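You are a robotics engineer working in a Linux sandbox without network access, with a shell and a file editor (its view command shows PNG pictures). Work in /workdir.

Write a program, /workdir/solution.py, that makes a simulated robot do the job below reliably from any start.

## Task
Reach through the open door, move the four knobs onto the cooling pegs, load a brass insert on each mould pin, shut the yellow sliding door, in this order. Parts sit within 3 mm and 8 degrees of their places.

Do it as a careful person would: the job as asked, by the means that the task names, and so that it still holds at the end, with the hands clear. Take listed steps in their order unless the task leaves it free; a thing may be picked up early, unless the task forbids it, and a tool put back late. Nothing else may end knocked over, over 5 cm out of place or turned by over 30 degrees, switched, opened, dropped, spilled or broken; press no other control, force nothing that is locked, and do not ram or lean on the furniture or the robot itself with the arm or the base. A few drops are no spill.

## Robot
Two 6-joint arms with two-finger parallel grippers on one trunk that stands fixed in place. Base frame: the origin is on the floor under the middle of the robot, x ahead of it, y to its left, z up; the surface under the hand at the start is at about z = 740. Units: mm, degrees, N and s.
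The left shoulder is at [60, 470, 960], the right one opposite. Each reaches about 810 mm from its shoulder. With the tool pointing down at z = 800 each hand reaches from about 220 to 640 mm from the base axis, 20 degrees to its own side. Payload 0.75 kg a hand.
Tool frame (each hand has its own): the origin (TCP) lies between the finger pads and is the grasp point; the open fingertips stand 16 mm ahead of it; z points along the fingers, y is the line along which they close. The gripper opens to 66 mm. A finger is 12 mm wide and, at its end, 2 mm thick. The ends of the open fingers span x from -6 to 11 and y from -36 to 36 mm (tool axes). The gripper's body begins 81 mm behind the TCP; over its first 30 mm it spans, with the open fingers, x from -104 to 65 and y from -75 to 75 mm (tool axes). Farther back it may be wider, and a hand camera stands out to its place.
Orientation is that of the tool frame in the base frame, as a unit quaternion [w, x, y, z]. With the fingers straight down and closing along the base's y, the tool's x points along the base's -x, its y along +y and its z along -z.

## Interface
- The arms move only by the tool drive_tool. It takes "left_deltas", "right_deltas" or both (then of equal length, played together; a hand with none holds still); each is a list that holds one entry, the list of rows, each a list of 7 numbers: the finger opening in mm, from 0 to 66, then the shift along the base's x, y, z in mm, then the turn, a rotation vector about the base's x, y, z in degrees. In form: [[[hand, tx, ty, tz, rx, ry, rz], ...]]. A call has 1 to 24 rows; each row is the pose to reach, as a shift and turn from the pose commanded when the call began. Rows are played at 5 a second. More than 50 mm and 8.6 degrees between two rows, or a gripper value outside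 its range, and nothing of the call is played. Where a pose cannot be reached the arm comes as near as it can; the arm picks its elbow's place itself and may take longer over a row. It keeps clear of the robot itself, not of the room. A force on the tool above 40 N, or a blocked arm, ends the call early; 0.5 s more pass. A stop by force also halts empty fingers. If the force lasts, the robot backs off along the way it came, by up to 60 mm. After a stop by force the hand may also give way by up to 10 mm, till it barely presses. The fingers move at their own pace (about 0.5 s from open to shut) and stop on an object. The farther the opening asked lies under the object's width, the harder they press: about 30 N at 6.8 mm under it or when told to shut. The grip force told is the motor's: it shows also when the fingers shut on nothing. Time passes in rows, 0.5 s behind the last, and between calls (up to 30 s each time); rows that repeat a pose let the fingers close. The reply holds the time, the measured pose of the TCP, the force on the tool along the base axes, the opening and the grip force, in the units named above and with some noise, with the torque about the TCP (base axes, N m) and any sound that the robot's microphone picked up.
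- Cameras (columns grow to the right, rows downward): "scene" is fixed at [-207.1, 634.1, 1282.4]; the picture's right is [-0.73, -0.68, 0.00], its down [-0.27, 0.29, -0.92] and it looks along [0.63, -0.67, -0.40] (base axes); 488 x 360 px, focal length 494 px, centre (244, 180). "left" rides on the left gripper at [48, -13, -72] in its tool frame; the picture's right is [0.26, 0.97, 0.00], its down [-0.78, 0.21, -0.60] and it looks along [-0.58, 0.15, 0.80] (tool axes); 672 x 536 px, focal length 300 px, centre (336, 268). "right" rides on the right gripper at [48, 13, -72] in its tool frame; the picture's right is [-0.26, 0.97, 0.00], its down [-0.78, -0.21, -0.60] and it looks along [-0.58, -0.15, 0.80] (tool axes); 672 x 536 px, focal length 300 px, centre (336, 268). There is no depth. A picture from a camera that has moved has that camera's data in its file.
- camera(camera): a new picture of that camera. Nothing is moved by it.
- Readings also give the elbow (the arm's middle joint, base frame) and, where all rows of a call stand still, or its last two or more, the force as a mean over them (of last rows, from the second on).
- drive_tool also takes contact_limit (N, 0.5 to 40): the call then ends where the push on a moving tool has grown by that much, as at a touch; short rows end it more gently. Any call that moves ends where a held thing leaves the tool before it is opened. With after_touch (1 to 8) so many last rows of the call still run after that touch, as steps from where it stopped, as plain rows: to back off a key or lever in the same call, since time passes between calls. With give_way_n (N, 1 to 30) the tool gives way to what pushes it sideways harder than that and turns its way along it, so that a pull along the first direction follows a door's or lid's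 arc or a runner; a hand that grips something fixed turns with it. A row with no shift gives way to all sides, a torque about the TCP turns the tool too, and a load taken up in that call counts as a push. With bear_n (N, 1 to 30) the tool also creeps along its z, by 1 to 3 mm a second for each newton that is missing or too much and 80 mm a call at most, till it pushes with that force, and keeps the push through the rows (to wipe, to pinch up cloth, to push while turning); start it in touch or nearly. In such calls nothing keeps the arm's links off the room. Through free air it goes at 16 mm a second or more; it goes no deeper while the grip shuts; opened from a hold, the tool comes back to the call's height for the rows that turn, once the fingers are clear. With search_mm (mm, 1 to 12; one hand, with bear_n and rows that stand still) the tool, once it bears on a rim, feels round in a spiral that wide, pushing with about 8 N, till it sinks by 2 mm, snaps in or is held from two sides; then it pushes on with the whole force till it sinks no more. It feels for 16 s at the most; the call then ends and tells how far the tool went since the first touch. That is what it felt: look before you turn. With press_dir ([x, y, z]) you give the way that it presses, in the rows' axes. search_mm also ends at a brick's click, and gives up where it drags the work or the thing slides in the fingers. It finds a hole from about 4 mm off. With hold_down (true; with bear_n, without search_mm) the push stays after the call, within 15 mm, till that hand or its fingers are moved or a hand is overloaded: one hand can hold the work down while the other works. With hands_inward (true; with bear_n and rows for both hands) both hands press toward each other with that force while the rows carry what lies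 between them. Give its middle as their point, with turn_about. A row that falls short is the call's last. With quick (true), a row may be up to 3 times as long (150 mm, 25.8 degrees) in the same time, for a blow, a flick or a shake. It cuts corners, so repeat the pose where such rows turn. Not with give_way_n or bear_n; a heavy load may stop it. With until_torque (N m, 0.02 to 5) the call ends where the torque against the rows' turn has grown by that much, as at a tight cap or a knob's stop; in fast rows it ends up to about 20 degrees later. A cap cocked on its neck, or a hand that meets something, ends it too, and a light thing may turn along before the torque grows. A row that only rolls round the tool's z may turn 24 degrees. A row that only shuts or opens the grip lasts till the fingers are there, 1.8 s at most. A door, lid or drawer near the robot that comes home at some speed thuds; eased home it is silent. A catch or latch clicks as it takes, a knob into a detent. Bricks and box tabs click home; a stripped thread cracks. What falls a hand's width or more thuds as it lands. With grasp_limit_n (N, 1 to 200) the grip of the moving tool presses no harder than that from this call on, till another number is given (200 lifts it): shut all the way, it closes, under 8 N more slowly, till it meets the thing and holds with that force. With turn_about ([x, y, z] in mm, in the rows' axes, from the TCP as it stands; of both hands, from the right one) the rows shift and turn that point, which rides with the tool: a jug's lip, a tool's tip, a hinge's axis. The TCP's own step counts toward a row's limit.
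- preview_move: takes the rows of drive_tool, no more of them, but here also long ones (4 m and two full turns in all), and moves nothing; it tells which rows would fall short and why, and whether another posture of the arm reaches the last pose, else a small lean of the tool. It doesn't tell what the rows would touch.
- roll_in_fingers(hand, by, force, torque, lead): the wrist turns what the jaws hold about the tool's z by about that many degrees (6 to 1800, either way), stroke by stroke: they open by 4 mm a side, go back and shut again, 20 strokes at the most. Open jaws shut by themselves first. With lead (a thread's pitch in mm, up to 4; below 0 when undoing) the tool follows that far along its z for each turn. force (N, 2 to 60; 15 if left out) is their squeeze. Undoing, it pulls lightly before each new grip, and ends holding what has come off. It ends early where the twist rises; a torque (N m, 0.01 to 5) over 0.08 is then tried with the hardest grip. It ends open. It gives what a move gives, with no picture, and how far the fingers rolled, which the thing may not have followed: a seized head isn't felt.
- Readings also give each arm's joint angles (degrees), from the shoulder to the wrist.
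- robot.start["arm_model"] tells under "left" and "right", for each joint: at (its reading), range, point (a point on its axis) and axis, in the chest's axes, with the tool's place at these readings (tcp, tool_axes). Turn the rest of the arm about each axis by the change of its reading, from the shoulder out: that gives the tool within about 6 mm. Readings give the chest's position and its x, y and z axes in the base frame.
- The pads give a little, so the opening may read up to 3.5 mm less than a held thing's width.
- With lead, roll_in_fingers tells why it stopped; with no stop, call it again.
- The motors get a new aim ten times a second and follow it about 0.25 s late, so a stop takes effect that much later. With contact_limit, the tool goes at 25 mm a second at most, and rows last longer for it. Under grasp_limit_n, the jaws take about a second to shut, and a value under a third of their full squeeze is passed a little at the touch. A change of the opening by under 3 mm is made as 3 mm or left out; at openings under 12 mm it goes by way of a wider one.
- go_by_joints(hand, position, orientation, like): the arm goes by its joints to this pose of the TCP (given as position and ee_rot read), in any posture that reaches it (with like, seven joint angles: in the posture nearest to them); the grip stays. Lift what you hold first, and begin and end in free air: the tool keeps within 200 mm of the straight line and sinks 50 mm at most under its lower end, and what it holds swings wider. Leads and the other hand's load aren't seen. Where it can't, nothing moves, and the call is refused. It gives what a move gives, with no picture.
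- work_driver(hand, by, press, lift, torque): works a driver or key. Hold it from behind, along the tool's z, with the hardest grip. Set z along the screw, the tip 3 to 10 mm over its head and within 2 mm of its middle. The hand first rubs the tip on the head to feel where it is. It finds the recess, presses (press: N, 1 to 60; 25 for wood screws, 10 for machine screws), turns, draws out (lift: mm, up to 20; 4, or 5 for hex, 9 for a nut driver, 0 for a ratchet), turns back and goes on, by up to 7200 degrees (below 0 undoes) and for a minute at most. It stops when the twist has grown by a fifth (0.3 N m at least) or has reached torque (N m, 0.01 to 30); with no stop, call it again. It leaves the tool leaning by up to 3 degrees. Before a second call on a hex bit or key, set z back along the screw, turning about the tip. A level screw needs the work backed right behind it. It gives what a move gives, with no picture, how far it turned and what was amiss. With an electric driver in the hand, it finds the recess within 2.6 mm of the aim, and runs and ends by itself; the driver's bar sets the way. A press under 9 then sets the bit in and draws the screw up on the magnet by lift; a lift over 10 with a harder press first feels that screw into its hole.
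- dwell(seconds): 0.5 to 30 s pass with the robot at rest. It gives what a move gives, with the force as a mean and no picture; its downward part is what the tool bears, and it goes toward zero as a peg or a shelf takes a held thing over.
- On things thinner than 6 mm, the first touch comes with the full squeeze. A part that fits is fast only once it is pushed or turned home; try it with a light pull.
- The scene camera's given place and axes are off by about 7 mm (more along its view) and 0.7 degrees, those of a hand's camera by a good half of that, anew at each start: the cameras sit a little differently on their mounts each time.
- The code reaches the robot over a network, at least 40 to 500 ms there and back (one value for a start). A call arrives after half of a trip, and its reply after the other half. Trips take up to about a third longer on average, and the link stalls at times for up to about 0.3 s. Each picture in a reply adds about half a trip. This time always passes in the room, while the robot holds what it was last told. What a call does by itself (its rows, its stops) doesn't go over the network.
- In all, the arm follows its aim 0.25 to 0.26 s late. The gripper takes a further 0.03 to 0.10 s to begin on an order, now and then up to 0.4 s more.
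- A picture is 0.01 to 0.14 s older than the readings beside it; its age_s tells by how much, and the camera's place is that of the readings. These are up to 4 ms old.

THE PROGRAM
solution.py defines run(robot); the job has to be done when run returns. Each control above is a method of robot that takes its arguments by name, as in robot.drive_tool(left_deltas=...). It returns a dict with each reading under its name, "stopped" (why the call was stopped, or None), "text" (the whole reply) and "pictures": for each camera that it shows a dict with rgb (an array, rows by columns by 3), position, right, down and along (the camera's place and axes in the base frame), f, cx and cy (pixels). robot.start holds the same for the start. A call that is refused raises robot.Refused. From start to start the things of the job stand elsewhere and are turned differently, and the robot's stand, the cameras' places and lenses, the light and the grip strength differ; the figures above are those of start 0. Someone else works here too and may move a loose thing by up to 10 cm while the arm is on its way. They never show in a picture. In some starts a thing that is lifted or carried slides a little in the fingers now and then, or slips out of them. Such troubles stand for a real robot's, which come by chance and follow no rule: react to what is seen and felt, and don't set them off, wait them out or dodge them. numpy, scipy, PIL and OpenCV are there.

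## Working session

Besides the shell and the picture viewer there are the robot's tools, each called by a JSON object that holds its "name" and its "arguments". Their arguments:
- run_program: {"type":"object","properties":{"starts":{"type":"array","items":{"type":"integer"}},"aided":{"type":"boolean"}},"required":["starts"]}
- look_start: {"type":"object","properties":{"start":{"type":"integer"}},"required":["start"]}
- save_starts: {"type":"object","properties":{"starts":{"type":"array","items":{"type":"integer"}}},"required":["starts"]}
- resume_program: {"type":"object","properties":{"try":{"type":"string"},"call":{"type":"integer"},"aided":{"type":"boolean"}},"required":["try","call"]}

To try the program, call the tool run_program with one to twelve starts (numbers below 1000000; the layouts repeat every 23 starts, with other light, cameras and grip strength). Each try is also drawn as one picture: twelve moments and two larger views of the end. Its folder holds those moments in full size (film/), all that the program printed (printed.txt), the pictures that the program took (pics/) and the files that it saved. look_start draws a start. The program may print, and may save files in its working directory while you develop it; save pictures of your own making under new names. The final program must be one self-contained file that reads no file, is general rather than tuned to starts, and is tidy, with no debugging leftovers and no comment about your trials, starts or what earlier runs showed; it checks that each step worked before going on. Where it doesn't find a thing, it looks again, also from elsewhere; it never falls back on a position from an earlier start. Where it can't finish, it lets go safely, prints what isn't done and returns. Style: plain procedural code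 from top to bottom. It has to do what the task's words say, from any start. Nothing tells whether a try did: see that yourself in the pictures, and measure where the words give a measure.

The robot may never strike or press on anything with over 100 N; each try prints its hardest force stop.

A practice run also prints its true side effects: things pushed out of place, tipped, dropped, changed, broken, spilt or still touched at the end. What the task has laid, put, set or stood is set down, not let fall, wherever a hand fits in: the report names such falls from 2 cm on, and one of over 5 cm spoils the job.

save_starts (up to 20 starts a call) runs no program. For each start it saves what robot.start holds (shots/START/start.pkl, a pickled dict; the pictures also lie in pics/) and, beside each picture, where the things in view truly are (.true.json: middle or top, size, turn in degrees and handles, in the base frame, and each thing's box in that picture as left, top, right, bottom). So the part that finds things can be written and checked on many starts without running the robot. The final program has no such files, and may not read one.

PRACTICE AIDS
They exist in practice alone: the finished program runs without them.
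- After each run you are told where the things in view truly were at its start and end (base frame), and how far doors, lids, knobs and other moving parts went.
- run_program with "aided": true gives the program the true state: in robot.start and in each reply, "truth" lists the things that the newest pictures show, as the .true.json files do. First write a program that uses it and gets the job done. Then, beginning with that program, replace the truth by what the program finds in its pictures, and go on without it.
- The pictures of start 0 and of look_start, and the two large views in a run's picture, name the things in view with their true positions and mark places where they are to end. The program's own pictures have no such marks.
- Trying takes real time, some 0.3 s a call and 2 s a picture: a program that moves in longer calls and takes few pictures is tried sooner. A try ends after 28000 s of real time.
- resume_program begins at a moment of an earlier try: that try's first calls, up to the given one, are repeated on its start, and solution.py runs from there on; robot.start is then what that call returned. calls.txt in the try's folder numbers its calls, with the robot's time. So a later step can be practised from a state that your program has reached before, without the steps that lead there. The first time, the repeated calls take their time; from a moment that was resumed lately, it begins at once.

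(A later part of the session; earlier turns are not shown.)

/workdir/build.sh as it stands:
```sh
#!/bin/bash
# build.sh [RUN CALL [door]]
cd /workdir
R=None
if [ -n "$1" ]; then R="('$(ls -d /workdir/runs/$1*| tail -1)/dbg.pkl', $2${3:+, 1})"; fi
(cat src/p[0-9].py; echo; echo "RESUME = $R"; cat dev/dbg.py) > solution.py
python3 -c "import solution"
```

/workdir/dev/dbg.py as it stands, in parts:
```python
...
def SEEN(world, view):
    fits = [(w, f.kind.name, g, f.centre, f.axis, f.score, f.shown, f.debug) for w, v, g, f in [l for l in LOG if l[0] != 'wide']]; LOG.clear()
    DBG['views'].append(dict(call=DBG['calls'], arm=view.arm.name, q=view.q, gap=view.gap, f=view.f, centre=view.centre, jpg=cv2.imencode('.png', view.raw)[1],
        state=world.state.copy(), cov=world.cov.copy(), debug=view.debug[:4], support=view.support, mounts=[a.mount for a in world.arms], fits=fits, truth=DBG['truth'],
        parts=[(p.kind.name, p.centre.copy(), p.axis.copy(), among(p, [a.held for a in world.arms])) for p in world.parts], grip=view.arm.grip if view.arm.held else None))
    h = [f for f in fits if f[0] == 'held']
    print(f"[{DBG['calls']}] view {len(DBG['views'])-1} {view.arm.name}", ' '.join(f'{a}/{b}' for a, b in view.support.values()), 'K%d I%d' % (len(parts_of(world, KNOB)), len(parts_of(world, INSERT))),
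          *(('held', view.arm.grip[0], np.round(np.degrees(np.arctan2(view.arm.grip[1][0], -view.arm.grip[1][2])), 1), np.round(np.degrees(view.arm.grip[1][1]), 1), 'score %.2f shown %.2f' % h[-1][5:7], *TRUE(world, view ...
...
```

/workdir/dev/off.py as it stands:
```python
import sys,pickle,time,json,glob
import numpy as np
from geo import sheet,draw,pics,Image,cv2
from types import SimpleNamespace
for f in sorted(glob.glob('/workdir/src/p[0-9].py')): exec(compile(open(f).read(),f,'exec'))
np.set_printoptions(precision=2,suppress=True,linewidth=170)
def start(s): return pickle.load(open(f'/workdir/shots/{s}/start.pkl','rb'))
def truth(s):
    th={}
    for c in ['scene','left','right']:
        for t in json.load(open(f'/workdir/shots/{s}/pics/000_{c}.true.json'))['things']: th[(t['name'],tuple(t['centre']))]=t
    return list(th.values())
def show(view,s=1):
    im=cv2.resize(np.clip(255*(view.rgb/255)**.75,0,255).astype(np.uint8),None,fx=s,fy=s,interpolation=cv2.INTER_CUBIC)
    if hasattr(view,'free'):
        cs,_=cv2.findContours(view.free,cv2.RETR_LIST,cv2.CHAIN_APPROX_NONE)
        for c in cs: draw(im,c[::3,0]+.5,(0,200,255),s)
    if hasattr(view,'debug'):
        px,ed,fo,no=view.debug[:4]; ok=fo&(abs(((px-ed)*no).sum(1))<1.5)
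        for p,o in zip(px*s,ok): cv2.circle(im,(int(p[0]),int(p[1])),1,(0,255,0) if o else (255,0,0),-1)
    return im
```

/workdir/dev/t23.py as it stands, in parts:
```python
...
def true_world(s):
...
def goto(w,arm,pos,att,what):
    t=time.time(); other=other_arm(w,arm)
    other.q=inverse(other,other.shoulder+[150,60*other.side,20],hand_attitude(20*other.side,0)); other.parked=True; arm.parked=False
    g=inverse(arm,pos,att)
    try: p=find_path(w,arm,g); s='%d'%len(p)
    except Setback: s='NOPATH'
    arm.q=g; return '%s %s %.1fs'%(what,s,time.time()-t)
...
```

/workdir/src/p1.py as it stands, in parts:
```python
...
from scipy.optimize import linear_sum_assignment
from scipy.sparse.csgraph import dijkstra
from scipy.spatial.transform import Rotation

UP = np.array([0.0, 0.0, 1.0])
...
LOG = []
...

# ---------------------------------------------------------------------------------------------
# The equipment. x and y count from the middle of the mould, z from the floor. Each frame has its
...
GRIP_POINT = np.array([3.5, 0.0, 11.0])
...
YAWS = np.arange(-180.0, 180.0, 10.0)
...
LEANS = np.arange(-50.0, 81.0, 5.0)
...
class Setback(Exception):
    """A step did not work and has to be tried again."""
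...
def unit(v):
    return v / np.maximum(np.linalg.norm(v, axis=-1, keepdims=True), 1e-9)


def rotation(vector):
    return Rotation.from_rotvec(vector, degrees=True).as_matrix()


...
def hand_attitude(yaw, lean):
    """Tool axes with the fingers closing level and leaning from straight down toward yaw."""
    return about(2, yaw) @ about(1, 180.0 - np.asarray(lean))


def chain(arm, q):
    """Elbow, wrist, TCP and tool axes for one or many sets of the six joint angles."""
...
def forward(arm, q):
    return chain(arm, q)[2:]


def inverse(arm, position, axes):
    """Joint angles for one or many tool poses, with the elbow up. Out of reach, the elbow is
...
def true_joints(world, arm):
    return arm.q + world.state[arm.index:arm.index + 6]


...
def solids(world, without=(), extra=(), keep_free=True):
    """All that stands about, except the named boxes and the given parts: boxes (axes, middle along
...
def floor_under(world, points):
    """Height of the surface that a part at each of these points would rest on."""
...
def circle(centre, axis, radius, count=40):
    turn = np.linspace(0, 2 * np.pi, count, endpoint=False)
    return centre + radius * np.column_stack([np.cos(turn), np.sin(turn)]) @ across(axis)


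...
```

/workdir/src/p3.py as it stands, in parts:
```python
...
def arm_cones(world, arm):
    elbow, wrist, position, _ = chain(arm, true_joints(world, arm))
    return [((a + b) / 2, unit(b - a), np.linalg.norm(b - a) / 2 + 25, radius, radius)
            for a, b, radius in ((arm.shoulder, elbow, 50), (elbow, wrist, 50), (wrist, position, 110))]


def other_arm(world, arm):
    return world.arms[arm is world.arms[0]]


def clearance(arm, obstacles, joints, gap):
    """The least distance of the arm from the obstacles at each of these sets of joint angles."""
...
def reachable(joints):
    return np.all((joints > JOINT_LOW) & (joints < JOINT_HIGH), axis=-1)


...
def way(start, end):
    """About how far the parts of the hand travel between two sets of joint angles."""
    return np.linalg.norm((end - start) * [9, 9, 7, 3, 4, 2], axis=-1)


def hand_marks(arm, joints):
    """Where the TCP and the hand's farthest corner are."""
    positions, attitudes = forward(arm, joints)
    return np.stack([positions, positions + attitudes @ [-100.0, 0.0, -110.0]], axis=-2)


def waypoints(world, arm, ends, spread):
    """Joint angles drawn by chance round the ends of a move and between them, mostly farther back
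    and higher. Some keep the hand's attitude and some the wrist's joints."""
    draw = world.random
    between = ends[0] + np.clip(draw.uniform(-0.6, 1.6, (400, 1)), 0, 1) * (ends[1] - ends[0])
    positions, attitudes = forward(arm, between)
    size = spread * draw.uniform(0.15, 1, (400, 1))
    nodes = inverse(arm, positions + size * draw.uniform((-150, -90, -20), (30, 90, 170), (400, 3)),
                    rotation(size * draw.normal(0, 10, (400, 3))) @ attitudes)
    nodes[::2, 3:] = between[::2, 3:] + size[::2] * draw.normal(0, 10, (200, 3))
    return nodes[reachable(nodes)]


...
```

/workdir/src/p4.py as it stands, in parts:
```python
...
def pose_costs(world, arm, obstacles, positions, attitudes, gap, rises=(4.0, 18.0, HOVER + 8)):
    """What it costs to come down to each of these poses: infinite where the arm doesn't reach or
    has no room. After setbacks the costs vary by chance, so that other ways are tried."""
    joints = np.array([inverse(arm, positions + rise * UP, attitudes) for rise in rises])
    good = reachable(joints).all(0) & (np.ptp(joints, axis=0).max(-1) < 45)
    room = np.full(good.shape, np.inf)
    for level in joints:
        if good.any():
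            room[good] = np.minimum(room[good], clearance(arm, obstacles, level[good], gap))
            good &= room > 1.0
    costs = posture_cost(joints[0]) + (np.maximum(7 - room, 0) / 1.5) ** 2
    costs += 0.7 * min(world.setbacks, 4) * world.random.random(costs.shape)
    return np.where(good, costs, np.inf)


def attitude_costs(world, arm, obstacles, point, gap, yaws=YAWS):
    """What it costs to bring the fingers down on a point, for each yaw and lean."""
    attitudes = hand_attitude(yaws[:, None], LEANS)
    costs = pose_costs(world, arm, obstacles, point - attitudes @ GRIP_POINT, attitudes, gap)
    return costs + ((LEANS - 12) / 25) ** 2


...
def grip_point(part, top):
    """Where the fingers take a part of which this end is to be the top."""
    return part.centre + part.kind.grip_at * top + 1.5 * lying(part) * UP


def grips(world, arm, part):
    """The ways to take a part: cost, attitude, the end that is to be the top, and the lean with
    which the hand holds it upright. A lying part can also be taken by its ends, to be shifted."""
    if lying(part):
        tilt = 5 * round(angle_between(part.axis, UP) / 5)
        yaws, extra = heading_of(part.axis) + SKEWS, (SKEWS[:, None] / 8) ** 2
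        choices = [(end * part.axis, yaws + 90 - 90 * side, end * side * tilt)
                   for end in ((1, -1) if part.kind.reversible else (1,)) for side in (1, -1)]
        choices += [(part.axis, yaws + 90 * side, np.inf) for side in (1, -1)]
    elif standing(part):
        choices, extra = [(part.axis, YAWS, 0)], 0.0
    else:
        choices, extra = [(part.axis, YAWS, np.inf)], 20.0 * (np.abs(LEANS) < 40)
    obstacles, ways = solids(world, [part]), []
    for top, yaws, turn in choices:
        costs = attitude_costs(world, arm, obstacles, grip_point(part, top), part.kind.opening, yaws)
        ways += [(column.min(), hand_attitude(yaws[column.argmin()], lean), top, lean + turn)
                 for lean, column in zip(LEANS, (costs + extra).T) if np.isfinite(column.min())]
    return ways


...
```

View /workdir/start0/pics/000_scene.png

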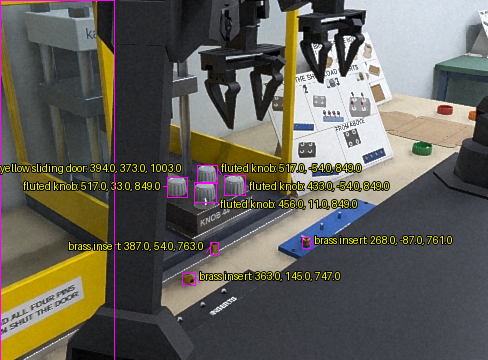

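```bash
cd /workdir/dev; cat > t33.py <<'E'
from t23 import *
for s in (6,14,22,4):
    w=true_world(s); print('==',s,w.state[24:26])
    for a in w.arms: a.q=inverse(a,a.shoulder+[150,60*a.side,20],hand_attitude(20*a.side,0)); a.parked=True
    for a in w.arms:
        ob=solids(w,extra=arm_cones(w,other_arm(w,a)))
        print(a.name,a.shoulder,a.lengths,a.crook,a.q,clearance(a,ob,a.q[None],58.), forward(a,a.q)[0], chain(a,a.q)[0])
E
python3 t33.py; pkill -f t23.py; cat /tmp/a.txt | head -40
```

```text
== 6 [475.  -10.4]
left [ 60.  470.1 960. ] [305.86 300.06 199.75] 11.22388923392542 [ 21.8  -37.07 137.73  -0.    79.34   1.8 ] [69.72] [210.  410.1 980. ] [ -63.79  519.61 1235.28]
right [  60.  -469.9  960. ] [305.81 299.99 199.72] 11.22759984221416 [ 21.8  -37.06 137.73  -0.    79.33   1.8 ] [69.72] [ 210.  -409.9  980. ] [ -63.72 -519.39 1235.25]
== 14 [475.   39.6]
left [ 60.1 469.9 960. ] [305.82 300.05 199.72] 11.221777304339444 [ 21.8  -37.07 137.73  -0.    79.34   1.8 ] [69.72] [210.1 409.9 980. ] [ -63.68  519.41 1235.23]
right [  60.1 -470.1  960. ] [305.86 299.99 199.83] 11.219317843928334 [ 21.8  -37.05 137.71  -0.    79.34   1.8 ] [69.72] [ 210.1 -410.1  980. ] [ -63.63 -519.59 1235.31]
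== 22 [475.   89.6]
left [ 60.  469.9 960. ] [305.83 300.01 199.72] 11.232655310921027 [ 21.8  -37.07 137.74  -0.    79.33   1.8 ] [69.72] [210.  409.9 980. ] [ -63.73  519.39 1235.27]
right [  60.  -470.1  960. ] [305.87 300.   199.73] 11.21966367056051 [ 21.8  -37.05 137.72  -0.    79.32   1.8 ] [69.72] [ 210.  -410.1  980. ] [ -63.72 -519.59 1235.32]
== 4 [ 525.  -110.4]
left [ 60.  470.1 959.9] [305.81 300.03 199.73] 11.230769764813743 [ 21.8  -37.07 137.73  -0.    79.34   1.8 ] [69.72] [210.  410.1 979.9] [ -63.76  519.6  1235.14]
right [  60.  -469.9  959.9] [305.81 300.01 199.82] 11.229005124228644 [ 21.8  -37.07 137.71  -0.    79.35   1.8 ] [69.72] [ 210.  -409.9  979.9] [ -63.76 -519.4  1235.14]
== 0 [475.  -10.4] 8
  insert right [-207  -77  761] (120, 10) [ 12  46 -71] -> machine (-170, 10.0) 0 (60, 10) [81 -1 50  3] cost 1.0 3.6s go 1 0.0s carry 1 0.0s 
  knob   left  [-19  21 849] (-50, 25) [ 1 49 -1] -> cooling (-193.0, -85.0) 0 (-60, 25) [71 -7 39 14] cost 1.4 1.6s go NOPATH 12.5s carry 2 0.5s 
  knob   right [-42 -44 849] (50, 15) [ 1 59 -2] -> cooling (-193.0, -225.0) 0 (-30, 15) [128 -23  41 103] cost 1.7 0.9s go NOPATH 9.6s carry 3 3.7s 
  knob   right [ 42 -44 849] (30, 20) [-5 62 16] -> cooling (-193.0, -295.0) 0 (-30, 20) [140 -35  36 109] cost 3.4 0.5s go 3 1.8s carry NOPATH 11.5s 
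  knob   left  [ 42  43 849] (-20, 30) [-18  51  36] -> cooling (-193.0, -155.0) 0 (-70, 30) [50 -1 44  1] cost 3.7 0.3s go NOPATH 12.6s carry 2 0.1s 
  insert right [-170   10  749] (60, 15) [-1 41  3] -> mould (-42.2, -43.6) 0 (50, 15) [71  1 59 -2] cost 0.4 1.7s go 2 0.7s carry 2 0.2s 
  insert left  [-197  323  749] (-140, 15) [  21   42 -131] -> mould (-42.2, 43.6) 0 (-50, 15) [65  0 62 -1] cost 2.1 1.0s go 1 0.0s carry NOPATH 11.0s 
  insert left  [-88  64 763] (-10, 25) [-29  41  69] -> mould (42.2, 43.6) 0 (-20, 25) [ 52 -13  60  32] cost 2.7 0.5s go 2 0.4s carry 2 2.1s 
  insert left  [-112  155  747] (-1, 30) [-50  33  99] -> machine (-130.0, 100) 90 (-60, 0) [86  0 57 -7] cost 34.0 2.7s go 2 1.8s carry 2 0.1s CHANGED
  insert left  [-130  100  748] (-150, -45) [-48  69 -53] -> mould (42.2, -43.6) 0 (-30, 45) [ 54 -28  37  40] cost 9.5 0.3s go 2 0.1s carry 2 2.1s 
== 1 [475.   89.6] 8
  knob   left  [-42  44 849] (-40, 15) [-1 51  3] -> cooling (-193.0, -85.0) 0 (-60, 15) [90 -2 41  6] cost 0.2 1.8s go 2 7.2s carry 2 0.6s 
  knob   left  [ 42  44 849] (-30, 20) [-3 52  9] -> cooling (-193.0, -155.0) 0 (-70, 20) [76  1 43 -4] cost 0.6 1.1s go 2 0.8s carry 2 0.6s 
  knob   left  [ 42 -43 849] (-40, 30) [-2 43  5] -> cooling (-193.0, -225.0) 0 (-60, 30) [63 -9 38 18] cost 2.3 0.6s go 2 1.4s carry 2 5.6s 
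  knob   right [-36 -18 849] (60, 25) [ 3 62 -6] -> cooling (-193.0, -295.0) 0 (-20, 25) [126 -38  43 114] cost 4.5 0.3s go NOPATH 10.0s carry 3 3.5s 
  insert left  [-193  126  761] (-60, 0) [  0  42 -11] -> mould (-42.2, 43.6) 0 (-40, 0) [71  0 75  2] cost 0.9 1.2s go 2 0.5s carry 2 0.2s 
  insert left  [-204  217  761] (60, 15) [-21  43 125] -> mould (42.2, 43.6) 0 (-40, 15) [68  1 61 -4] cost 1.8 0.8s go 2 7.3s carry NOPATH 8.3s 
  insert left  [-156  199  749] (0, 35) [-93  27 140] -> mould (42.2, -43.6) 0 (-60, 35) [ 72  19  39 -32] cost 5.8 0.6s go 2 1.6s carry 2 2.8s 
  insert left  [-125  284  749] (-50, 35) [ 100   26 -144] -> mould (-42.2, -43.6) 0 (-80, 35) [ 87  33  41 -60] cost 6.5 0.3s go NOPATH 10.4s carry NOPATH 9.9s 
== 2 [475.   39.6] 8
  knob   left  [-42  43 849] (-50, 15) [ 1 56 -5] -> cooling (-193.0, -85.0) 0 (-70, 15) [76  1 48 -4] cost 0.4 1.4s go 3 7.1s carry 2 0.2s 
  knob   left  [ 42  43 849] (-30, 25) [-7 49 15] -> cooling (-193.0, -155.0) 0 (-70, 25) [65  1 42 -1] cost 1.5 0.8s go 2 0.3s carry 2 0.2s 
  knob   right [-42 -44 849] (50, 20) [-1 56  2] -> cooling (-193.0, -295.0) 0 (-30, 20) [132 -31  41 111] cost 2.4 0.5s go NOPATH 9.6s carry 3 3.8s 
  knob   left  [ 22 -21 849] (-30, 35) [-18  38  30] -> cooling (-193.0, -225.0) 0 (-70, 35) [48 -1 38  2] cost 4.2 0.3s go NOPATH 11.2s carry 2 2.3s 
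  insert left  [-81  85 763] (0, 25) [-33  39  79] -> mould (-42.2, -43.6) 0 (-50, 25) [69 -1 49  3] cost 2.0 1.1s go 2 0.4s carry 2 0.4s 
  insert left  [-160  291  749] (20, 20) [-43  26  99] -> mould (-42.2, 43.6) 0 (-50, 20) [85  2 48 -6] cost 3.3 0.7s go NOPATH 8.8s carry NOPATH 8.3s 
  insert left  [-107  287  749] (-180, -45) [-127   37  -14] -> mould (42.2, -43.6) 0 (160, -45) [  68  -41   37 -121] cost 14.0 3.2s go NOPATH 9.6s carry NOPATH 8.7s 
  insert left  [-117  204  747] (-101, -40) [-29  77 -33] -> mould (42.2, 43.6) 0 (10, 50) [ 75 -57  55  94] cost 16.1 2.6s go 3 4.1s carry 3 1.4s 
== 3 [ 475.  -110.4] 8
  knob   right [-42 -44 849] (40, 0) [ 0 72  0] -> cooling (-193.0, -155.0) 0 (40, 0) [130   0  41   3] cost 1.0 1.4s go 2 0.5s carry 2 0.2s 
  knob   right [-29  21 849] (70, 5) [  2  74 -27] -> cooling (-193.0, -85.0) 0 (50, 5) [122   0  38   1] cost 1.2 1.0s go 2 0.4s carry 2 0.2s 
  knob   right [ 42 -44 849] (30, 15) [-2 58  6] -> cooling (-193.0, -225.0) 0 (-60, 15) [138 -22  42 120] cost 1.8 0.5s go 2 0.5s carry 3 3.5s 
  knob   right [ 42  43 849] (40, 20) [-1 59  2] -> cooling (-193.0, -295.0) 0 (-30, 20) [154 -41  27  98] cost 4.4 0.2s go 3 3.2s carry NOPATH 13.3s 
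  insert right [-199  -20  749] (70, 5) [  2  40 -14] -> mould (-42.2, -43.6) 0 (40, 5) [82  0 66  0] cost 0.2 1.7s go 3 0.9s carry 2 0.2s 
  insert right [-149  114  749] (50, 15) [-4 43 15] -> mould (-42.2, 43.6) 0 (50, 15) [75  1 58 -3] cost 0.3 1.2s go 2 0.1s carry 2 0.4s 
  insert right [-148  197  749] (30, 35) [-38  39  67] -> mould (42.2, 43.6) 0 (20, 35) [ 76 -24  39  41] cost 4.9 0.6s go 3 0.7s carry 3 1.1s 
   FAIL [array([-101. ,  185.4,  749. ])]
== 4 [ 525.  -110.4] 8
  knob   right [-42 -43 849] (40, 5) [ 0 71 -3] -> cooling (-193.0, -85.0) 0 (50, 5) [115   1  41  -5] cost 0.7 1.4s go 2 0.4s carry 2 0.3s 
```

```bash
cd /workdir; python3 - <<'E'
p=open('src/p3.py').read()
a=p.index('def waypoints'); b=p.index('# ------',a)
new='''def waypoints(world, arm, ends):
    """Joint angles drawn by chance round the ends of a move and between them, mostly farther back
    and higher. Some keep the hand's attitude and some the wrist's joints."""
    draw = world.random
    between = ends[0] + np.clip(draw.uniform(-0.6, 1.6, (400, 1)), 0, 1) * (ends[1] - ends[0])
    positions, attitudes = forward(arm, between)
    size = draw.uniform(0.2, 1, (400, 1)) * np.linspace(0.8, 1.6, 400)[:, None]
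    nodes = inverse(arm, positions + size * draw.uniform((-170, -120, -20), (30, 120, 170), (400, 3)),
                    rotation(size * draw.normal(0, 10, (400, 3))) @ attitudes)
    nodes[::2, 3:] = between[::2, 3:] + size[::2] * draw.normal(0, 15, (200, 3))
    return nodes[reachable(nodes)]


def in_steps(start, end, step):
    return np.linspace(start, end, 2 + int(way(start, end) / step))[1:]


def free_steps(clear, start, end):
    """The steps from start straight toward end as far as they are clear, and whether all are."""
    steps = in_steps(start, end, 10.0)
    for first in range(0, len(steps), 12):
        good = clear(steps[first:first + 12])
        if not good.all():
            return steps[:first + np.argmin(good)], False
    return steps, True


def grow_route(clear, ends, nodes):
    """Grow routes from both ends toward the nodes and toward each other. Returns the first whole
    route, or None."""
    trees = [[ends[:1]], [ends[1:]]]
    for turn, aim in enumerate(nodes):
        grown = {}
        for side in (turn % 2, 1 - turn % 2):
            tips = np.array([route[-1] for route in trees[side]])
            route = trees[side][np.argmin(way(tips, aim))]
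            steps, whole = free_steps(clear, route[-1], aim)
            if whole and grown:
                grown[side] = route
                return np.vstack([grown[0], grown[1][::-1]])
            if len(steps) < 3:
                break
            aim = steps[-1 if whole else -2]
            grown[side] = np.vstack([route, aim])
            trees[side].append(grown[side])
    return None


def straightened(clear, route):
    """The route with its corners cut, seen from its last point."""
    stops = np.vstack([route[:1], *(in_steps(a, b, 70.0) for a, b in zip(route, route[1:]))])
    kept = [len(stops) - 1]
    while kept[-1]:
        kept.append(next(k for k in range(kept[-1])
                         if k == kept[-1] - 1 or free_steps(clear, stops[kept[-1]], stops[k])[1]))
    return stops[kept]


def find_path(world, arm, goal):
    """Joint angles to pass through so that the arm keeps clear of everything."""
    obstacles = solids(world, extra=arm_cones(world, other_arm(world, arm)))
    gap = max(arm.gap, arm.opening)
    ends = np.array([true_joints(world, arm), goal])
    room_at_ends, marks_at_ends = clearance(arm, obstacles, ends, gap), hand_marks(arm, ends)

    def clear(joints):
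        gone = np.linalg.norm(hand_marks(arm, joints)[:, None] - marks_at_ends, axis=-1).max(-1)
        needed = np.min(room_at_ends - 1.5 + gone * margin / 180, axis=1)
        return clearance(arm, obstacles, joints, gap) >= np.minimum(needed, margin)

    for margin in (22.0, 15.0, 9.0):
        if free_steps(clear, *ends)[1]:
            return ends[1:]
        nodes = waypoints(world, arm, ends)
        route = grow_route(clear, ends, nodes[clear(nodes)])
        if route is not None:
            LOG.append(("wide", margin))
            return straightened(clear, straightened(clear, route))[1:]
    raise Setback(f"the {arm.name} arm finds no free path")


'''
open('src/p3.py','w').write(p[:a]+new+p[b:])
p=open('src/p1.py').read().replace('from scipy.sparse.csgraph import dijkstra\n','')
open('src/p1.py','w').write(p)
p=open('dev/t23.py').read()
p=p.replace("try: p=find_path(w,arm,g); s='%d'%len(p)","LOG.clear()\n    try: p=find_path(w,arm,g); pp=np.vstack([arm.q,p]); s='%d/%d(%d)m%s'%(len(p),way(pp[:-1],pp[1:]).sum(),way(arm.q,g),[int(l[1]) for l in LOG])")
open('dev/t23.py','w').write(p)
E
cd dev; (timeout 500 python3 t23.py 0 4 > /tmp/a.txt 2>&1 &) ; timeout 500 python3 t23.py 12 16 > /tmp/b.txt 2>&1; sleep 5; cut -c1-230 /tmp/a.txt /tmp/b.txt
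```

```text
== 0 [475.  -10.4] 8
  insert right [-207  -77  761] (120, 10) [ 12  46 -71] -> machine (-170, 10.0) 0 (60, 10) [81 -1 50  3] cost 1.0 3.4s go 1/731(731)m[] 0.0s carry 1/250(250)m[] 0.0s 
  knob   left  [-19  21 849] (-50, 25) [ 1 49 -1] -> cooling (-193.0, -85.0) 0 (-60, 25) [71 -7 39 14] cost 1.4 1.5s go 2/986(878)m[22] 0.3s carry 2/333(205)m[22] 0.1s 
  knob   right [-42 -44 849] (50, 15) [ 1 59 -2] -> cooling (-193.0, -225.0) 0 (-30, 15) [128 -23  41 103] cost 1.7 0.9s go 2/898(832)m[22] 0.2s carry 2/576(503)m[22] 0.2s 
  knob   right [ 42 -44 849] (30, 20) [-5 62 16] -> cooling (-193.0, -295.0) 0 (-30, 20) [140 -35  36 109] cost 3.4 0.6s go 2/691(637)m[22] 0.2s carry 4/805(742)m[22] 0.3s 
  knob   left  [ 42  43 849] (-20, 30) [-18  51  36] -> cooling (-193.0, -155.0) 0 (-70, 30) [50 -1 44  1] cost 3.7 0.3s go 2/1101(943)m[22] 0.3s carry 2/436(265)m[22] 0.2s 
  insert right [-170   10  749] (60, 15) [-1 41  3] -> mould (-42.2, -43.6) 0 (50, 15) [71  1 59 -2] cost 0.4 1.6s go 2/868(859)m[22] 0.2s carry 2/201(189)m[22] 0.1s 
  insert left  [-197  323  749] (-140, 15) [  21   42 -131] -> mould (-42.2, 43.6) 0 (-50, 15) [65  0 62 -1] cost 2.1 0.9s go 1/538(538)m[] 0.0s carry 4/875(644)m[22] 0.4s 
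  insert left  [-88  64 763] (-10, 25) [-29  41  69] -> mould (42.2, 43.6) 0 (-20, 25) [ 52 -13  60  32] cost 2.7 0.5s go 2/367(264)m[22] 0.1s carry 3/475(319)m[22] 0.2s 
  insert left  [-112  155  747] (-1, 30) [-50  33  99] -> machine (-130.0, 100) 90 (-60, 0) [86  0 57 -7] cost 34.0 2.7s go 2/575(515)m[22] 0.2s carry 2/359(350)m[22] 0.1s CHANGED
  insert left  [-130  100  748] (-150, -45) [-48  69 -53] -> mould (42.2, -43.6) 0 (-30, 45) [ 54 -28  37  40] cost 9.5 0.3s go 2/256(253)m[22] 0.1s carry 2/505(358)m[22] 0.2s 
== 1 [475.   89.6] 8
  knob   left  [-42  44 849] (-40, 15) [-1 51  3] -> cooling (-193.0, -85.0) 0 (-60, 15) [90 -2 41  6] cost 0.2 1.8s go 2/733(678)m[22] 0.2s carry 2/349(225)m[22] 0.1s 
  knob   left  [ 42  44 849] (-30, 20) [-3 52  9] -> cooling (-193.0, -155.0) 0 (-70, 20) [76  1 43 -4] cost 0.6 1.2s go 2/492(274)m[22] 0.1s carry 3/361(284)m[22] 0.2s 
  knob   left  [ 42 -43 849] (-40, 30) [-2 43  5] -> cooling (-193.0, -225.0) 0 (-60, 30) [63 -9 38 18] cost 2.3 0.6s go 2/334(222)m[22] 0.1s carry 3/407(280)m[22] 0.2s 
  knob   right [-36 -18 849] (60, 25) [ 3 62 -6] -> cooling (-193.0, -295.0) 0 (-20, 25) [126 -38  43 114] cost 4.5 0.3s go 2/1191(1106)m[22] 0.5s carry 2/835(751)m[22] 0.2s 
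  insert left  [-193  126  761] (-60, 0) [  0  42 -11] -> mould (-42.2, 43.6) 0 (-40, 0) [71  0 75  2] cost 0.9 1.4s go 2/593(565)m[22] 0.2s carry 2/418(417)m[22] 0.1s 
  insert left  [-204  217  761] (60, 15) [-21  43 125] -> mould (42.2, 43.6) 0 (-40, 15) [68  1 61 -4] cost 1.8 0.9s go 2/951(583)m[22] 0.2s carry 3/725(615)m[22] 0.2s 
  insert left  [-156  199  749] (0, 35) [-93  27 140] -> mould (42.2, -43.6) 0 (-60, 35) [ 72  19  39 -32] cost 5.8 0.6s go 2/872(747)m[22] 0.2s carry 3/816(757)m[22] 0.3s 
  insert left  [-125  284  749] (-50, 35) [ 100   26 -144] -> mould (-42.2, -43.6) 0 (-80, 35) [ 87  33  41 -60] cost 6.5 0.4s go 3/1418(761)m[15] 0.9s carry 4/1291(650)m[22] 0.9s 
== 2 [475.   39.6] 8
== 12 [475.  -10.4] 8
  knob   left  [-42  43 849] (-50, 20) [ 0 53 -1] -> cooling (-193.0, -85.0) 0 (-70, 20) [65  1 48 -2] cost 1.1 1.6s go 3/916(834)m[22] 0.3s carry 2/249(213)m[22] 0.1s 
  knob   right [-42 -44 849] (50, 5) [ 0 76 -2] -> cooling (-193.0, -155.0) 0 (50, 5) [117  -1  41   4] cost 1.3 1.0s go 3/1016(948)m[22] 0.4s carry 2/508(505)m[22] 0.2s 
  knob   right [ 42 -44 849] (40, 25) [-1 51  3] -> cooling (-193.0, -225.0) 0 (-50, 25) [122 -29  54 131] cost 2.7 0.5s go 2/497(443)m[22] 0.1s carry 2/648(556)m[22] 0.2s 
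  knob   right [ 18  23 849] (50, 25) [ 1 58 -3] -> cooling (-193.0, -295.0) 0 (-30, 25) [141 -43  38 120] cost 4.7 0.2s go 3/668(661)m[22] 0.2s carry 2/985(809)m[22] 0.2s 
  insert right [-188  -24  749] (90, 15) [ 12  39 -39] -> mould (-42.2, -43.6) 0 (50, 15) [71  1 60 -2] cost 0.6 1.7s go 2/582(534)m[22] 0.1s carry 2/234(232)m[22] 0.1s 
  insert right [-125   50  749] (50, 20) [-6 42 15] -> mould (42.2, -43.6) 0 (30, 20) [53 -5 63 15] cost 1.6 1.2s go 2/233(177)m[22] 0.1s carry 2/285(228)m[22] 0.1s 
  insert left  [-153  110  749] (0, 25) [-37  40  92] -> mould (42.2, 43.6) 0 (-20, 25) [ 52 -13  60  32] cost 3.2 0.8s go 2/841(788)m[22] 0.2s carry 2/485(465)m[22] 0.2s 
  insert left  [-123  170  747] (-90, -25) [-15  78 -30] -> mould (-42.2, 43.6) 0 (10, 65) [ 78 -73  68 116] cost 9.4 0.4s go 2/306(255)m[22] 0.1s carry 2/389(366)m[22] 0.1s 
== 13 [475.  -10.4] 8
  knob   left  [-42  43 849] (-50, 20) [ 0 53 -1] -> cooling (-193.0, -85.0) 0 (-70, 20) [65  1 48 -2] cost 1.1 1.4s go 3/916(834)m[22] 0.3s carry 2/231(213)m[22] 0.1s 
  knob   right [-16 -25 849] (50, 20) [ 1 55 -3] -> cooling (-193.0, -225.0) 0 (-30, 20) [128 -30  43 112] cost 2.2 0.8s go 2/942(873)m[22] 0.2s carry 3/619(556)m[22] 0.2s 
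  knob   right [ 42 -44 849] (30, 20) [-5 62 16] -> cooling (-193.0, -295.0) 0 (-30, 20) [140 -35  36 109] cost 3.4 0.5s go 2/677(648)m[22] 0.1s carry 3/898(742)m[22] 0.4s 
  knob   left  [ 42  43 849] (-20, 30) [-18  51  36] -> cooling (-193.0, -155.0) 0 (-70, 30) [50 -1 44  1] cost 3.7 0.3s go 3/1051(943)m[22] 0.3s carry 2/382(264)m[22] 0.2s 
  insert right [-198   34  749] (70, 15) [ 2 42 -5] -> mould (-42.2, -43.6) 0 (50, 15) [71  1 59 -2] cost 0.5 1.6s go 2/894(892)m[22] 0.2s carry 2/205(200)m[22] 0.1s 
  insert left  [-154  127  749] (-20, 10) [-9 40 43] -> mould (-42.2, 43.6) 0 (-50, 10) [57  0 71 -1] cost 1.3 1.0s go 2/821(718)m[22] 0.2s carry 2/404(398)m[22] 0.1s 
  insert left  [-195  314  749] (90, 25) [-19  57 152] -> mould (42.2, 43.6) 0 (-20, 25) [ 52 -13  60  32] cost 3.5 0.5s go 3/864(600)m[22] 0.5s carry 3/1121(608)m[22] 0.5s 
  insert left  [-124  311  749] (10, 40) [-92  34 146] -> mould (42.2, -43.6) 0 (-50, 40) [51  1 39 -2] cost 6.7 0.2s go 3/1155(770)m[22] 0.4s carry 2/1328(818)m[22] 0.2s 
== 14 [475.   39.6] 8
  knob   left  [-42  43 849] (-50, 15) [ 1 56 -5] -> cooling (-193.0, -85.0) 0 (-70, 15) [76  1 48 -4] cost 0.4 1.5s go 2/815(770)m[22] 0.3s carry 2/257(213)m[22] 0.1s 
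  knob   left  [ 18  34 849] (-30, 25) [-8 47 19] -> cooling (-193.0, -155.0) 0 (-70, 25) [65  1 42 -1] cost 1.4 0.9s go 2/361(212)m[22] 0.1s carry 2/330(267)m[22] 0.2s 
  knob   right [-42 -44 849] (50, 20) [-1 56  2] -> cooling (-193.0, -225.0) 0 (-20, 20) [121 -30  43 105] cost 2.2 0.5s go 2/972(904)m[22] 0.3s carry 3/536(511)m[22] 0.3s 
  knob   right [ 42 -44 849] (30, 25) [-8 62 20] -> cooling (-193.0, -295.0) 0 (-20, 25) [135 -42  38 114] cost 4.5 0.2s go 2/684(667)m[22] 0.1s carry 2/936(786)m[22] 0.2s 
  insert left  [-114  105  749] (-20, 10) [-8 39 35] -> mould (-42.2, 43.6) 0 (-50, 10) [72  1 65 -4] cost 0.6 1.4s go 2/771(695)m[22] 0.1s carry 2/410(270)m[22] 0.1s 
  insert left  [-144  -16  749] (-60, 15) [ 1 40 -2] -> mould (42.2, 43.6) 0 (-30, 15) [54 -3 67 12] cost 1.1 1.0s go 2/224(194)m[22] 0.1s carry 2/349(321)m[22] 0.1s 
  insert right [-203   39  749] (70, 20) [ 1 42 -2] -> mould (-42.2, -43.6) 0 (50, 20) [64 -1 57  2] cost 1.2 0.7s go 2/988(978)m[22] 0.3s carry 2/190(186)m[22] 0.1s 
  insert left  [-107  307  749] (-180, -35) [-118   21  -31] -> mould (42.2, -43.6) 0 (120, -35) [ 62  15  42 155] cost 11.9 2.5s go 2/700(629)m[22] 0.2s carry 3/1452(872)m[22] 0.4s 
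== 15 [475.  -10.4] 8
  knob   left  [-20  19 849] (-50, 25) [ 0 49 -1] -> cooling (-193.0, -85.0) 0 (-60, 25) [71 -7 39 14] cost 1.5 1.5s go 3/935(881)m[22] 0.4s carry 2/320(203)m[22] 0.1s 
  knob   right [-42 -44 849] (50, 15) [ 1 59 -2] -> cooling (-193.0, -225.0) 0 (-30, 15) [128 -23  41 103] cost 1.7 1.0s go 2/898(832)m[22] 0.3s carry 3/566(503)m[22] 0.2s 
  knob   right [ 42 -44 849] (30, 20) [-5 62 16] -> cooling (-193.0, -295.0) 0 (-30, 20) [140 -35  36 109] cost 3.4 0.5s go 2/688(637)m[22] 0.1s carry 2/997(742)m[22] 0.3s 
  knob   left  [ 42  43 849] (-20, 30) [-18  51  36] -> cooling (-193.0, -155.0) 0 (-70, 30) [50 -1 44  1] cost 3.7 0.3s go 3/1169(943)m[22] 0.4s carry 2/582(264)m[22] 0.1s 
  insert right [-126  -68  749] (50, 10) [-1 43  5] -> mould (-42.2, -43.6) 0 (50, 10) [64  0 68 -2] cost 0.7 1.5s go 2/796(775)m[22] 0.2s carry 2/331(242)m[22] 0.1s 
  insert left  [-150   92  749] (-40, 10) [-4 41 20] -> mould (-42.2, 43.6) 0 (-50, 10) [57  0 71 -1] cost 1.1 1.0s go 3/819(759)m[22] 0.2s carry 2/340(337)m[22] 0.1s 
  insert left  [-155  306  749] (30, 30) [-53  38 128] -> mould (42.2, 43.6) 0 (-20, 30) [ 60 -17  52  36] cost 4.0 0.5s go 2/940(686)m[22] 0.2s carry 2/879(626)m[22] 0.2s 
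  insert right [-79  12 763] (0, 30) [-34  54  82] -> mould (42.2, -43.6) 0 (40, 30) [70 -2 43  4] cost 5.0 0.2s go 2/1058(989)m[22] 0.3s carry 2/332(278)m[22] 0.1s 
```

```bash
cd /workdir/dev; sed -n 21,60p /tmp/a.txt | cut -c1-230; (timeout 500 python3 -u t23.py 4 12 > /tmp/a.txt 2>&1 &) ; cat > t34.py <<'E'
from t23 import *
w=true_world(3); o=np.array([*w.state[24:26],0])
part=min(w.parts,key=lambda p:np.linalg.norm(p.centre-o-[-101,185,749])); print(part.t)
w.parts=[part]
for arm in w.arms:
  for dx in (0,-2):
    att=hand_attitude(YAWS[:,None],LEANS); pos=grip_point(part,UP)+[dx,0,0]-att@GRIP_POINT
    J=np.array([inverse(arm,pos+r*UP,att) for r in (4,18,46)]); good=reachable(J).all(0)
    room=np.full(good.shape,-99.); room[good]=np.min([clearance(arm,solids(w,[part]),j[good],34.) for j in J],axis=0)
    idx=np.dstack(np.unravel_index(np.argsort(-room.ravel())[:6],room.shape))[0]
    print(arm.name,dx,[(YAWS[i],LEANS[k],round(room[i,k],1)) for i,k in idx])
E
python3 t34.py; timeout 400 python3 -u t23.py 16 23 > /tmp/b.txt 2>&1; grep -h -E "NOPATH|FAIL|m\[(15|9)|CHANGED| [2-9]\.[0-9]s *$|==" /tmp/a.txt /tmp/b.txt | cut -c1-230
```

```text
== 2 [475.   39.6] 8
  knob   left  [-42  43 849] (-50, 15) [ 1 56 -5] -> cooling (-193.0, -85.0) 0 (-70, 15) [76  1 48 -4] cost 0.4 1.6s go 2/815(770)m[22] 0.3s carry 2/256(213)m[22] 0.1s 
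  knob   left  [ 42  43 849] (-30, 25) [-7 49 15] -> cooling (-193.0, -155.0) 0 (-70, 25) [65  1 42 -1] cost 1.5 0.9s go 2/514(230)m[22] 0.1s carry 2/302(271)m[22] 0.1s 
  knob   right [-42 -44 849] (50, 20) [-1 56  2] -> cooling (-193.0, -295.0) 0 (-30, 20) [132 -31  41 111] cost 2.4 0.6s go 2/983(905)m[22] 0.3s carry 4/758(594)m[22] 0.3s 
  knob   left  [ 22 -21 849] (-30, 35) [-18  38  30] -> cooling (-193.0, -225.0) 0 (-70, 35) [48 -1 38  2] cost 4.2 0.3s go 3/964(878)m[22] 0.3s carry 2/399(320)m[22] 0.1s 
  insert left  [-81  85 763] (0, 25) [-33  39  79] -> mould (-42.2, -43.6) 0 (-50, 25) [69 -1 49  3] cost 2.0 1.1s go 2/519(513)m[22] 0.1s carry 2/339(305)m[22] 0.1s 
  insert left  [-160  291  749] (20, 20) [-43  26  99] -> mould (-42.2, 43.6) 0 (-50, 20) [85  2 48 -6] cost 3.3 0.7s go 2/1010(635)m[22] 0.3s carry 2/960(513)m[22] 0.3s 
  insert left  [-107  287  749] (-180, -45) [-127   37  -14] -> mould (42.2, -43.6) 0 (160, -45) [  68  -41   37 -121] cost 14.0 2.6s go 3/1194(608)m[9] 1.5s carry 3/1064(705)m[9] 2.0s 
  insert left  [-117  204  747] (-101, -40) [-29  77 -33] -> mould (42.2, 43.6) 0 (10, 50) [ 75 -57  55  94] cost 16.1 2.4s go 3/474(303)m[22] 0.2s carry 2/426(314)m[22] 0.1s 
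== 3 [ 475.  -110.4] 8
  knob   right [-42 -44 849] (40, 0) [ 0 72  0] -> cooling (-193.0, -155.0) 0 (40, 0) [130   0  41   3] cost 1.0 1.5s go 2/798(767)m[22] 0.2s carry 2/460(437)m[22] 0.1s 
  knob   right [-29  21 849] (70, 5) [  2  74 -27] -> cooling (-193.0, -85.0) 0 (50, 5) [122   0  38   1] cost 1.2 1.0s go 2/563(555)m[22] 0.1s carry 2/508(500)m[22] 0.2s 
  knob   right [ 42 -44 849] (30, 15) [-2 58  6] -> cooling (-193.0, -225.0) 0 (-60, 15) [138 -22  42 120] cost 1.8 0.5s go 2/434(422)m[22] 0.1s carry 4/655(583)m[22] 0.4s 
  knob   right [ 42  43 849] (40, 20) [-1 59  2] -> cooling (-193.0, -295.0) 0 (-30, 20) [154 -41  27  98] cost 4.4 0.2s go 2/740(695)m[22] 0.2s carry 3/1041(832)m[22] 0.5s 
  insert right [-199  -20  749] (70, 5) [  2  40 -14] -> mould (-42.2, -43.6) 0 (40, 5) [82  0 66  0] cost 0.2 1.9s go 2/661(525)m[22] 0.2s carry 2/278(276)m[22] 0.1s 
  insert right [-149  114  749] (50, 15) [-4 43 15] -> mould (-42.2, 43.6) 0 (50, 15) [75  1 58 -3] cost 0.3 1.3s go 2/286(243)m[22] 0.1s carry 2/192(173)m[22] 0.1s 
  insert right [-148  197  749] (30, 35) [-38  39  67] -> mould (42.2, 43.6) 0 (20, 35) [ 76 -24  39  41] cost 4.9 0.6s go 2/471(333)m[22] 0.1s carry 3/319(269)m[22] 0.2s 
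   FAIL [array([-101. ,  185.4,  749. ])]
{'name': 'brass insert', 'centre': [374.0, 75.0, 749.0], 'size': [16.0, 16.0, 18.0], 'yaw': 127.0, 'tilt': 0, 'foot_top_z': [740.0, 758.0], 'box': [644, 91, 672, 108]}
left 0 [(np.float64(-180.0), np.float64(-45.0), np.float64(0.9)), (np.float64(0.0), np.float64(50.0), np.float64(-0.0)), (np.float64(-170.0), np.float64(-45.0), np.float64(-0.1)), (np.float64(170.0), np.float64(-45.0), np.float64(-0.4)), (np.float64(-170.0), np.float64(-40.0), np.float64(-0.7)), (np.float64(10.0), np.float64(40.0), np.float64(-0.9))]
left -2 [(np.float64(-180.0), np.float64(-45.0), np.float64(2.9)), (np.float64(0.0), np.float64(50.0), np.float64(1.4)), (np.float64(10.0), np.float64(40.0), np.float64(1.1)), (np.float64(10.0), np.float64(45.0), np.float64(1.0)), (np.float64(-170.0), np.float64(-30.0), np.float64(0.2)), (np.float64(-170.0), np.float64(-35.0), np.float64(0.0))]
right 0 [(np.float64(-180.0), np.float64(-45.0), np.float64(0.9)), (np.float64(-170.0), np.float64(-45.0), np.float64(-0.1)), (np.float64(10.0), np.float64(50.0), np.float64(-0.7)), (np.float64(-170.0), np.float64(-40.0), np.float64(-0.7)), (np.float64(10.0), np.float64(40.0), np.float64(-0.9)), (np.float64(10.0), np.float64(45.0), np.float64(-1.0))]
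right -2 [(np.float64(-180.0), np.float64(-45.0), np.float64(2.9)), (np.float64(10.0), np.float64(40.0), np.float64(1.1)), (np.float64(10.0), np.float64(45.0), np.float64(1.0)), (np.float64(10.0), np.float64(50.0), np.float64(0.9)), (np.float64(-170.0), np.float64(-30.0), np.float64(0.2)), (np.float64(-170.0), np.float64(-35.0), np.float64(0.0))]
== 4 [ 525.  -110.4] 8
== 5 [ 525.  -110.4] 7
  insert right [-162   97  747] (0, 5) [-5 64 60] -> machine (-205, 10.0) 90 (60, 0) [93  0 54 -5] cost 31.2 2.6s go 1/985(985)m[] 0.0s carry 1/278(278)m[] 0.0s CHANGED
== 6 [475.  -10.4] 8
== 7 [475.  -60.4] 7
== 8 [475.  -10.4] 8
== 9 [475.  -10.4] 8
== 10 [475.  -60.4] 6
== 11 [475.   89.6] 8
== 16 [475.  -60.4] 8
== 17 [475.  -10.4] 7
  insert right [-174  -22  747] (84, 5) [  3  53 -25] -> machine (-205, 10.0) 90 (130, 0) [ 74   0  63 -64] cost 30.3 2.7s go 2/862(859)m[22] 0.2s carry 1/130(130)m[] 0.0s CHANGED
== 18 [475.  -10.4] 8
== 19 [475.   39.6] 8
== 20 [ 525.  -110.4] 8
== 21 [475.  -10.4] 7
== 22 [475.   89.6] 8
  insert left  [-121  285  749] (140, -30) [105  16  45] -> mould (42.2, -43.6) 0 (120, -30) [ 68  14  46 152] cost 10.5 2.4s go 3/1559(813)m[15] 1.7s carry 3/1268(788)m[22] 0.5s 
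```

```bash
cd /workdir; cat > dev/ed.py <<'E'
def sub(f, a, b, n=1):
    f='/workdir/src/'+f; p=open(f).read(); assert p.count(a)==n, (f, a, p.count(a)); open(f,'w').write(p.replace(a,b))
E
cd dev; python3 - <<'E'
from ed import sub
sub('p4.py','''    obstacles, ways = solids(world, [part]), []
    for top, yaws, turn in choices:
        costs = attitude_costs(world, arm, obstacles, grip_point(part, top), part.kind.opening, yaws)
''','''    ring = circle(np.zeros(3), UP, part.kind.radius + 5)
    off_ledges = -2 * unit(ring[floor_under(world, part.centre + ring) > part.centre[2] - 4].sum(0))
    obstacles, ways = solids(world, [part]), []
    for top, yaws, turn in choices:
        costs = attitude_costs(world, arm, obstacles, grip_point(part, top) + off_ledges,
                               part.kind.opening, yaws)
''')
sub('p4.py','good &= room > 1.0','good &= room > max(1.0 - 0.5 * world.setbacks, -2.0)')
E
python3 -u t23.py 3 4 | cut -c1-220 | tail -4; cd ..; ./build.sh
```

```text
  insert right [-149  114  749] (50, 15) [-4 43 15] -> mould (42.2, -43.6) 0 (30, 15) [72 -2 59  6] cost 0.3 1.4s go 2/286(243)m[22] 0.1s carry 3/337(264)m[22] 0.2s 
  insert right [-148  197  749] (30, 35) [-38  39  67] -> mould (42.2, 43.6) 0 (20, 35) [ 76 -24  39  41] cost 4.9 0.8s go 2/543(400)m[22] 0.2s carry 3/319(269)m[22] 0.2s 
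  insert left  [-101  185  749] (-180, -45) [-68  45 -60] -> machine (-130.0, 150) 0 (-150, -45) [ 69 -45  77 -59] cost 20.8 3.1s go 4/1280(873)m[22] 0.7s carry 1/300(300)m[] 0.0s 
  insert right [-130  150  749] (80, 20) [ 11  44 -28] -> mould (-42.2, 43.6) 0 (50, 20) [81  1 50 -4] cost 0.8 0.5s go 2/1010(941)m[22] 0.2s carry 2/259(194)m[22] 0.1s 
```

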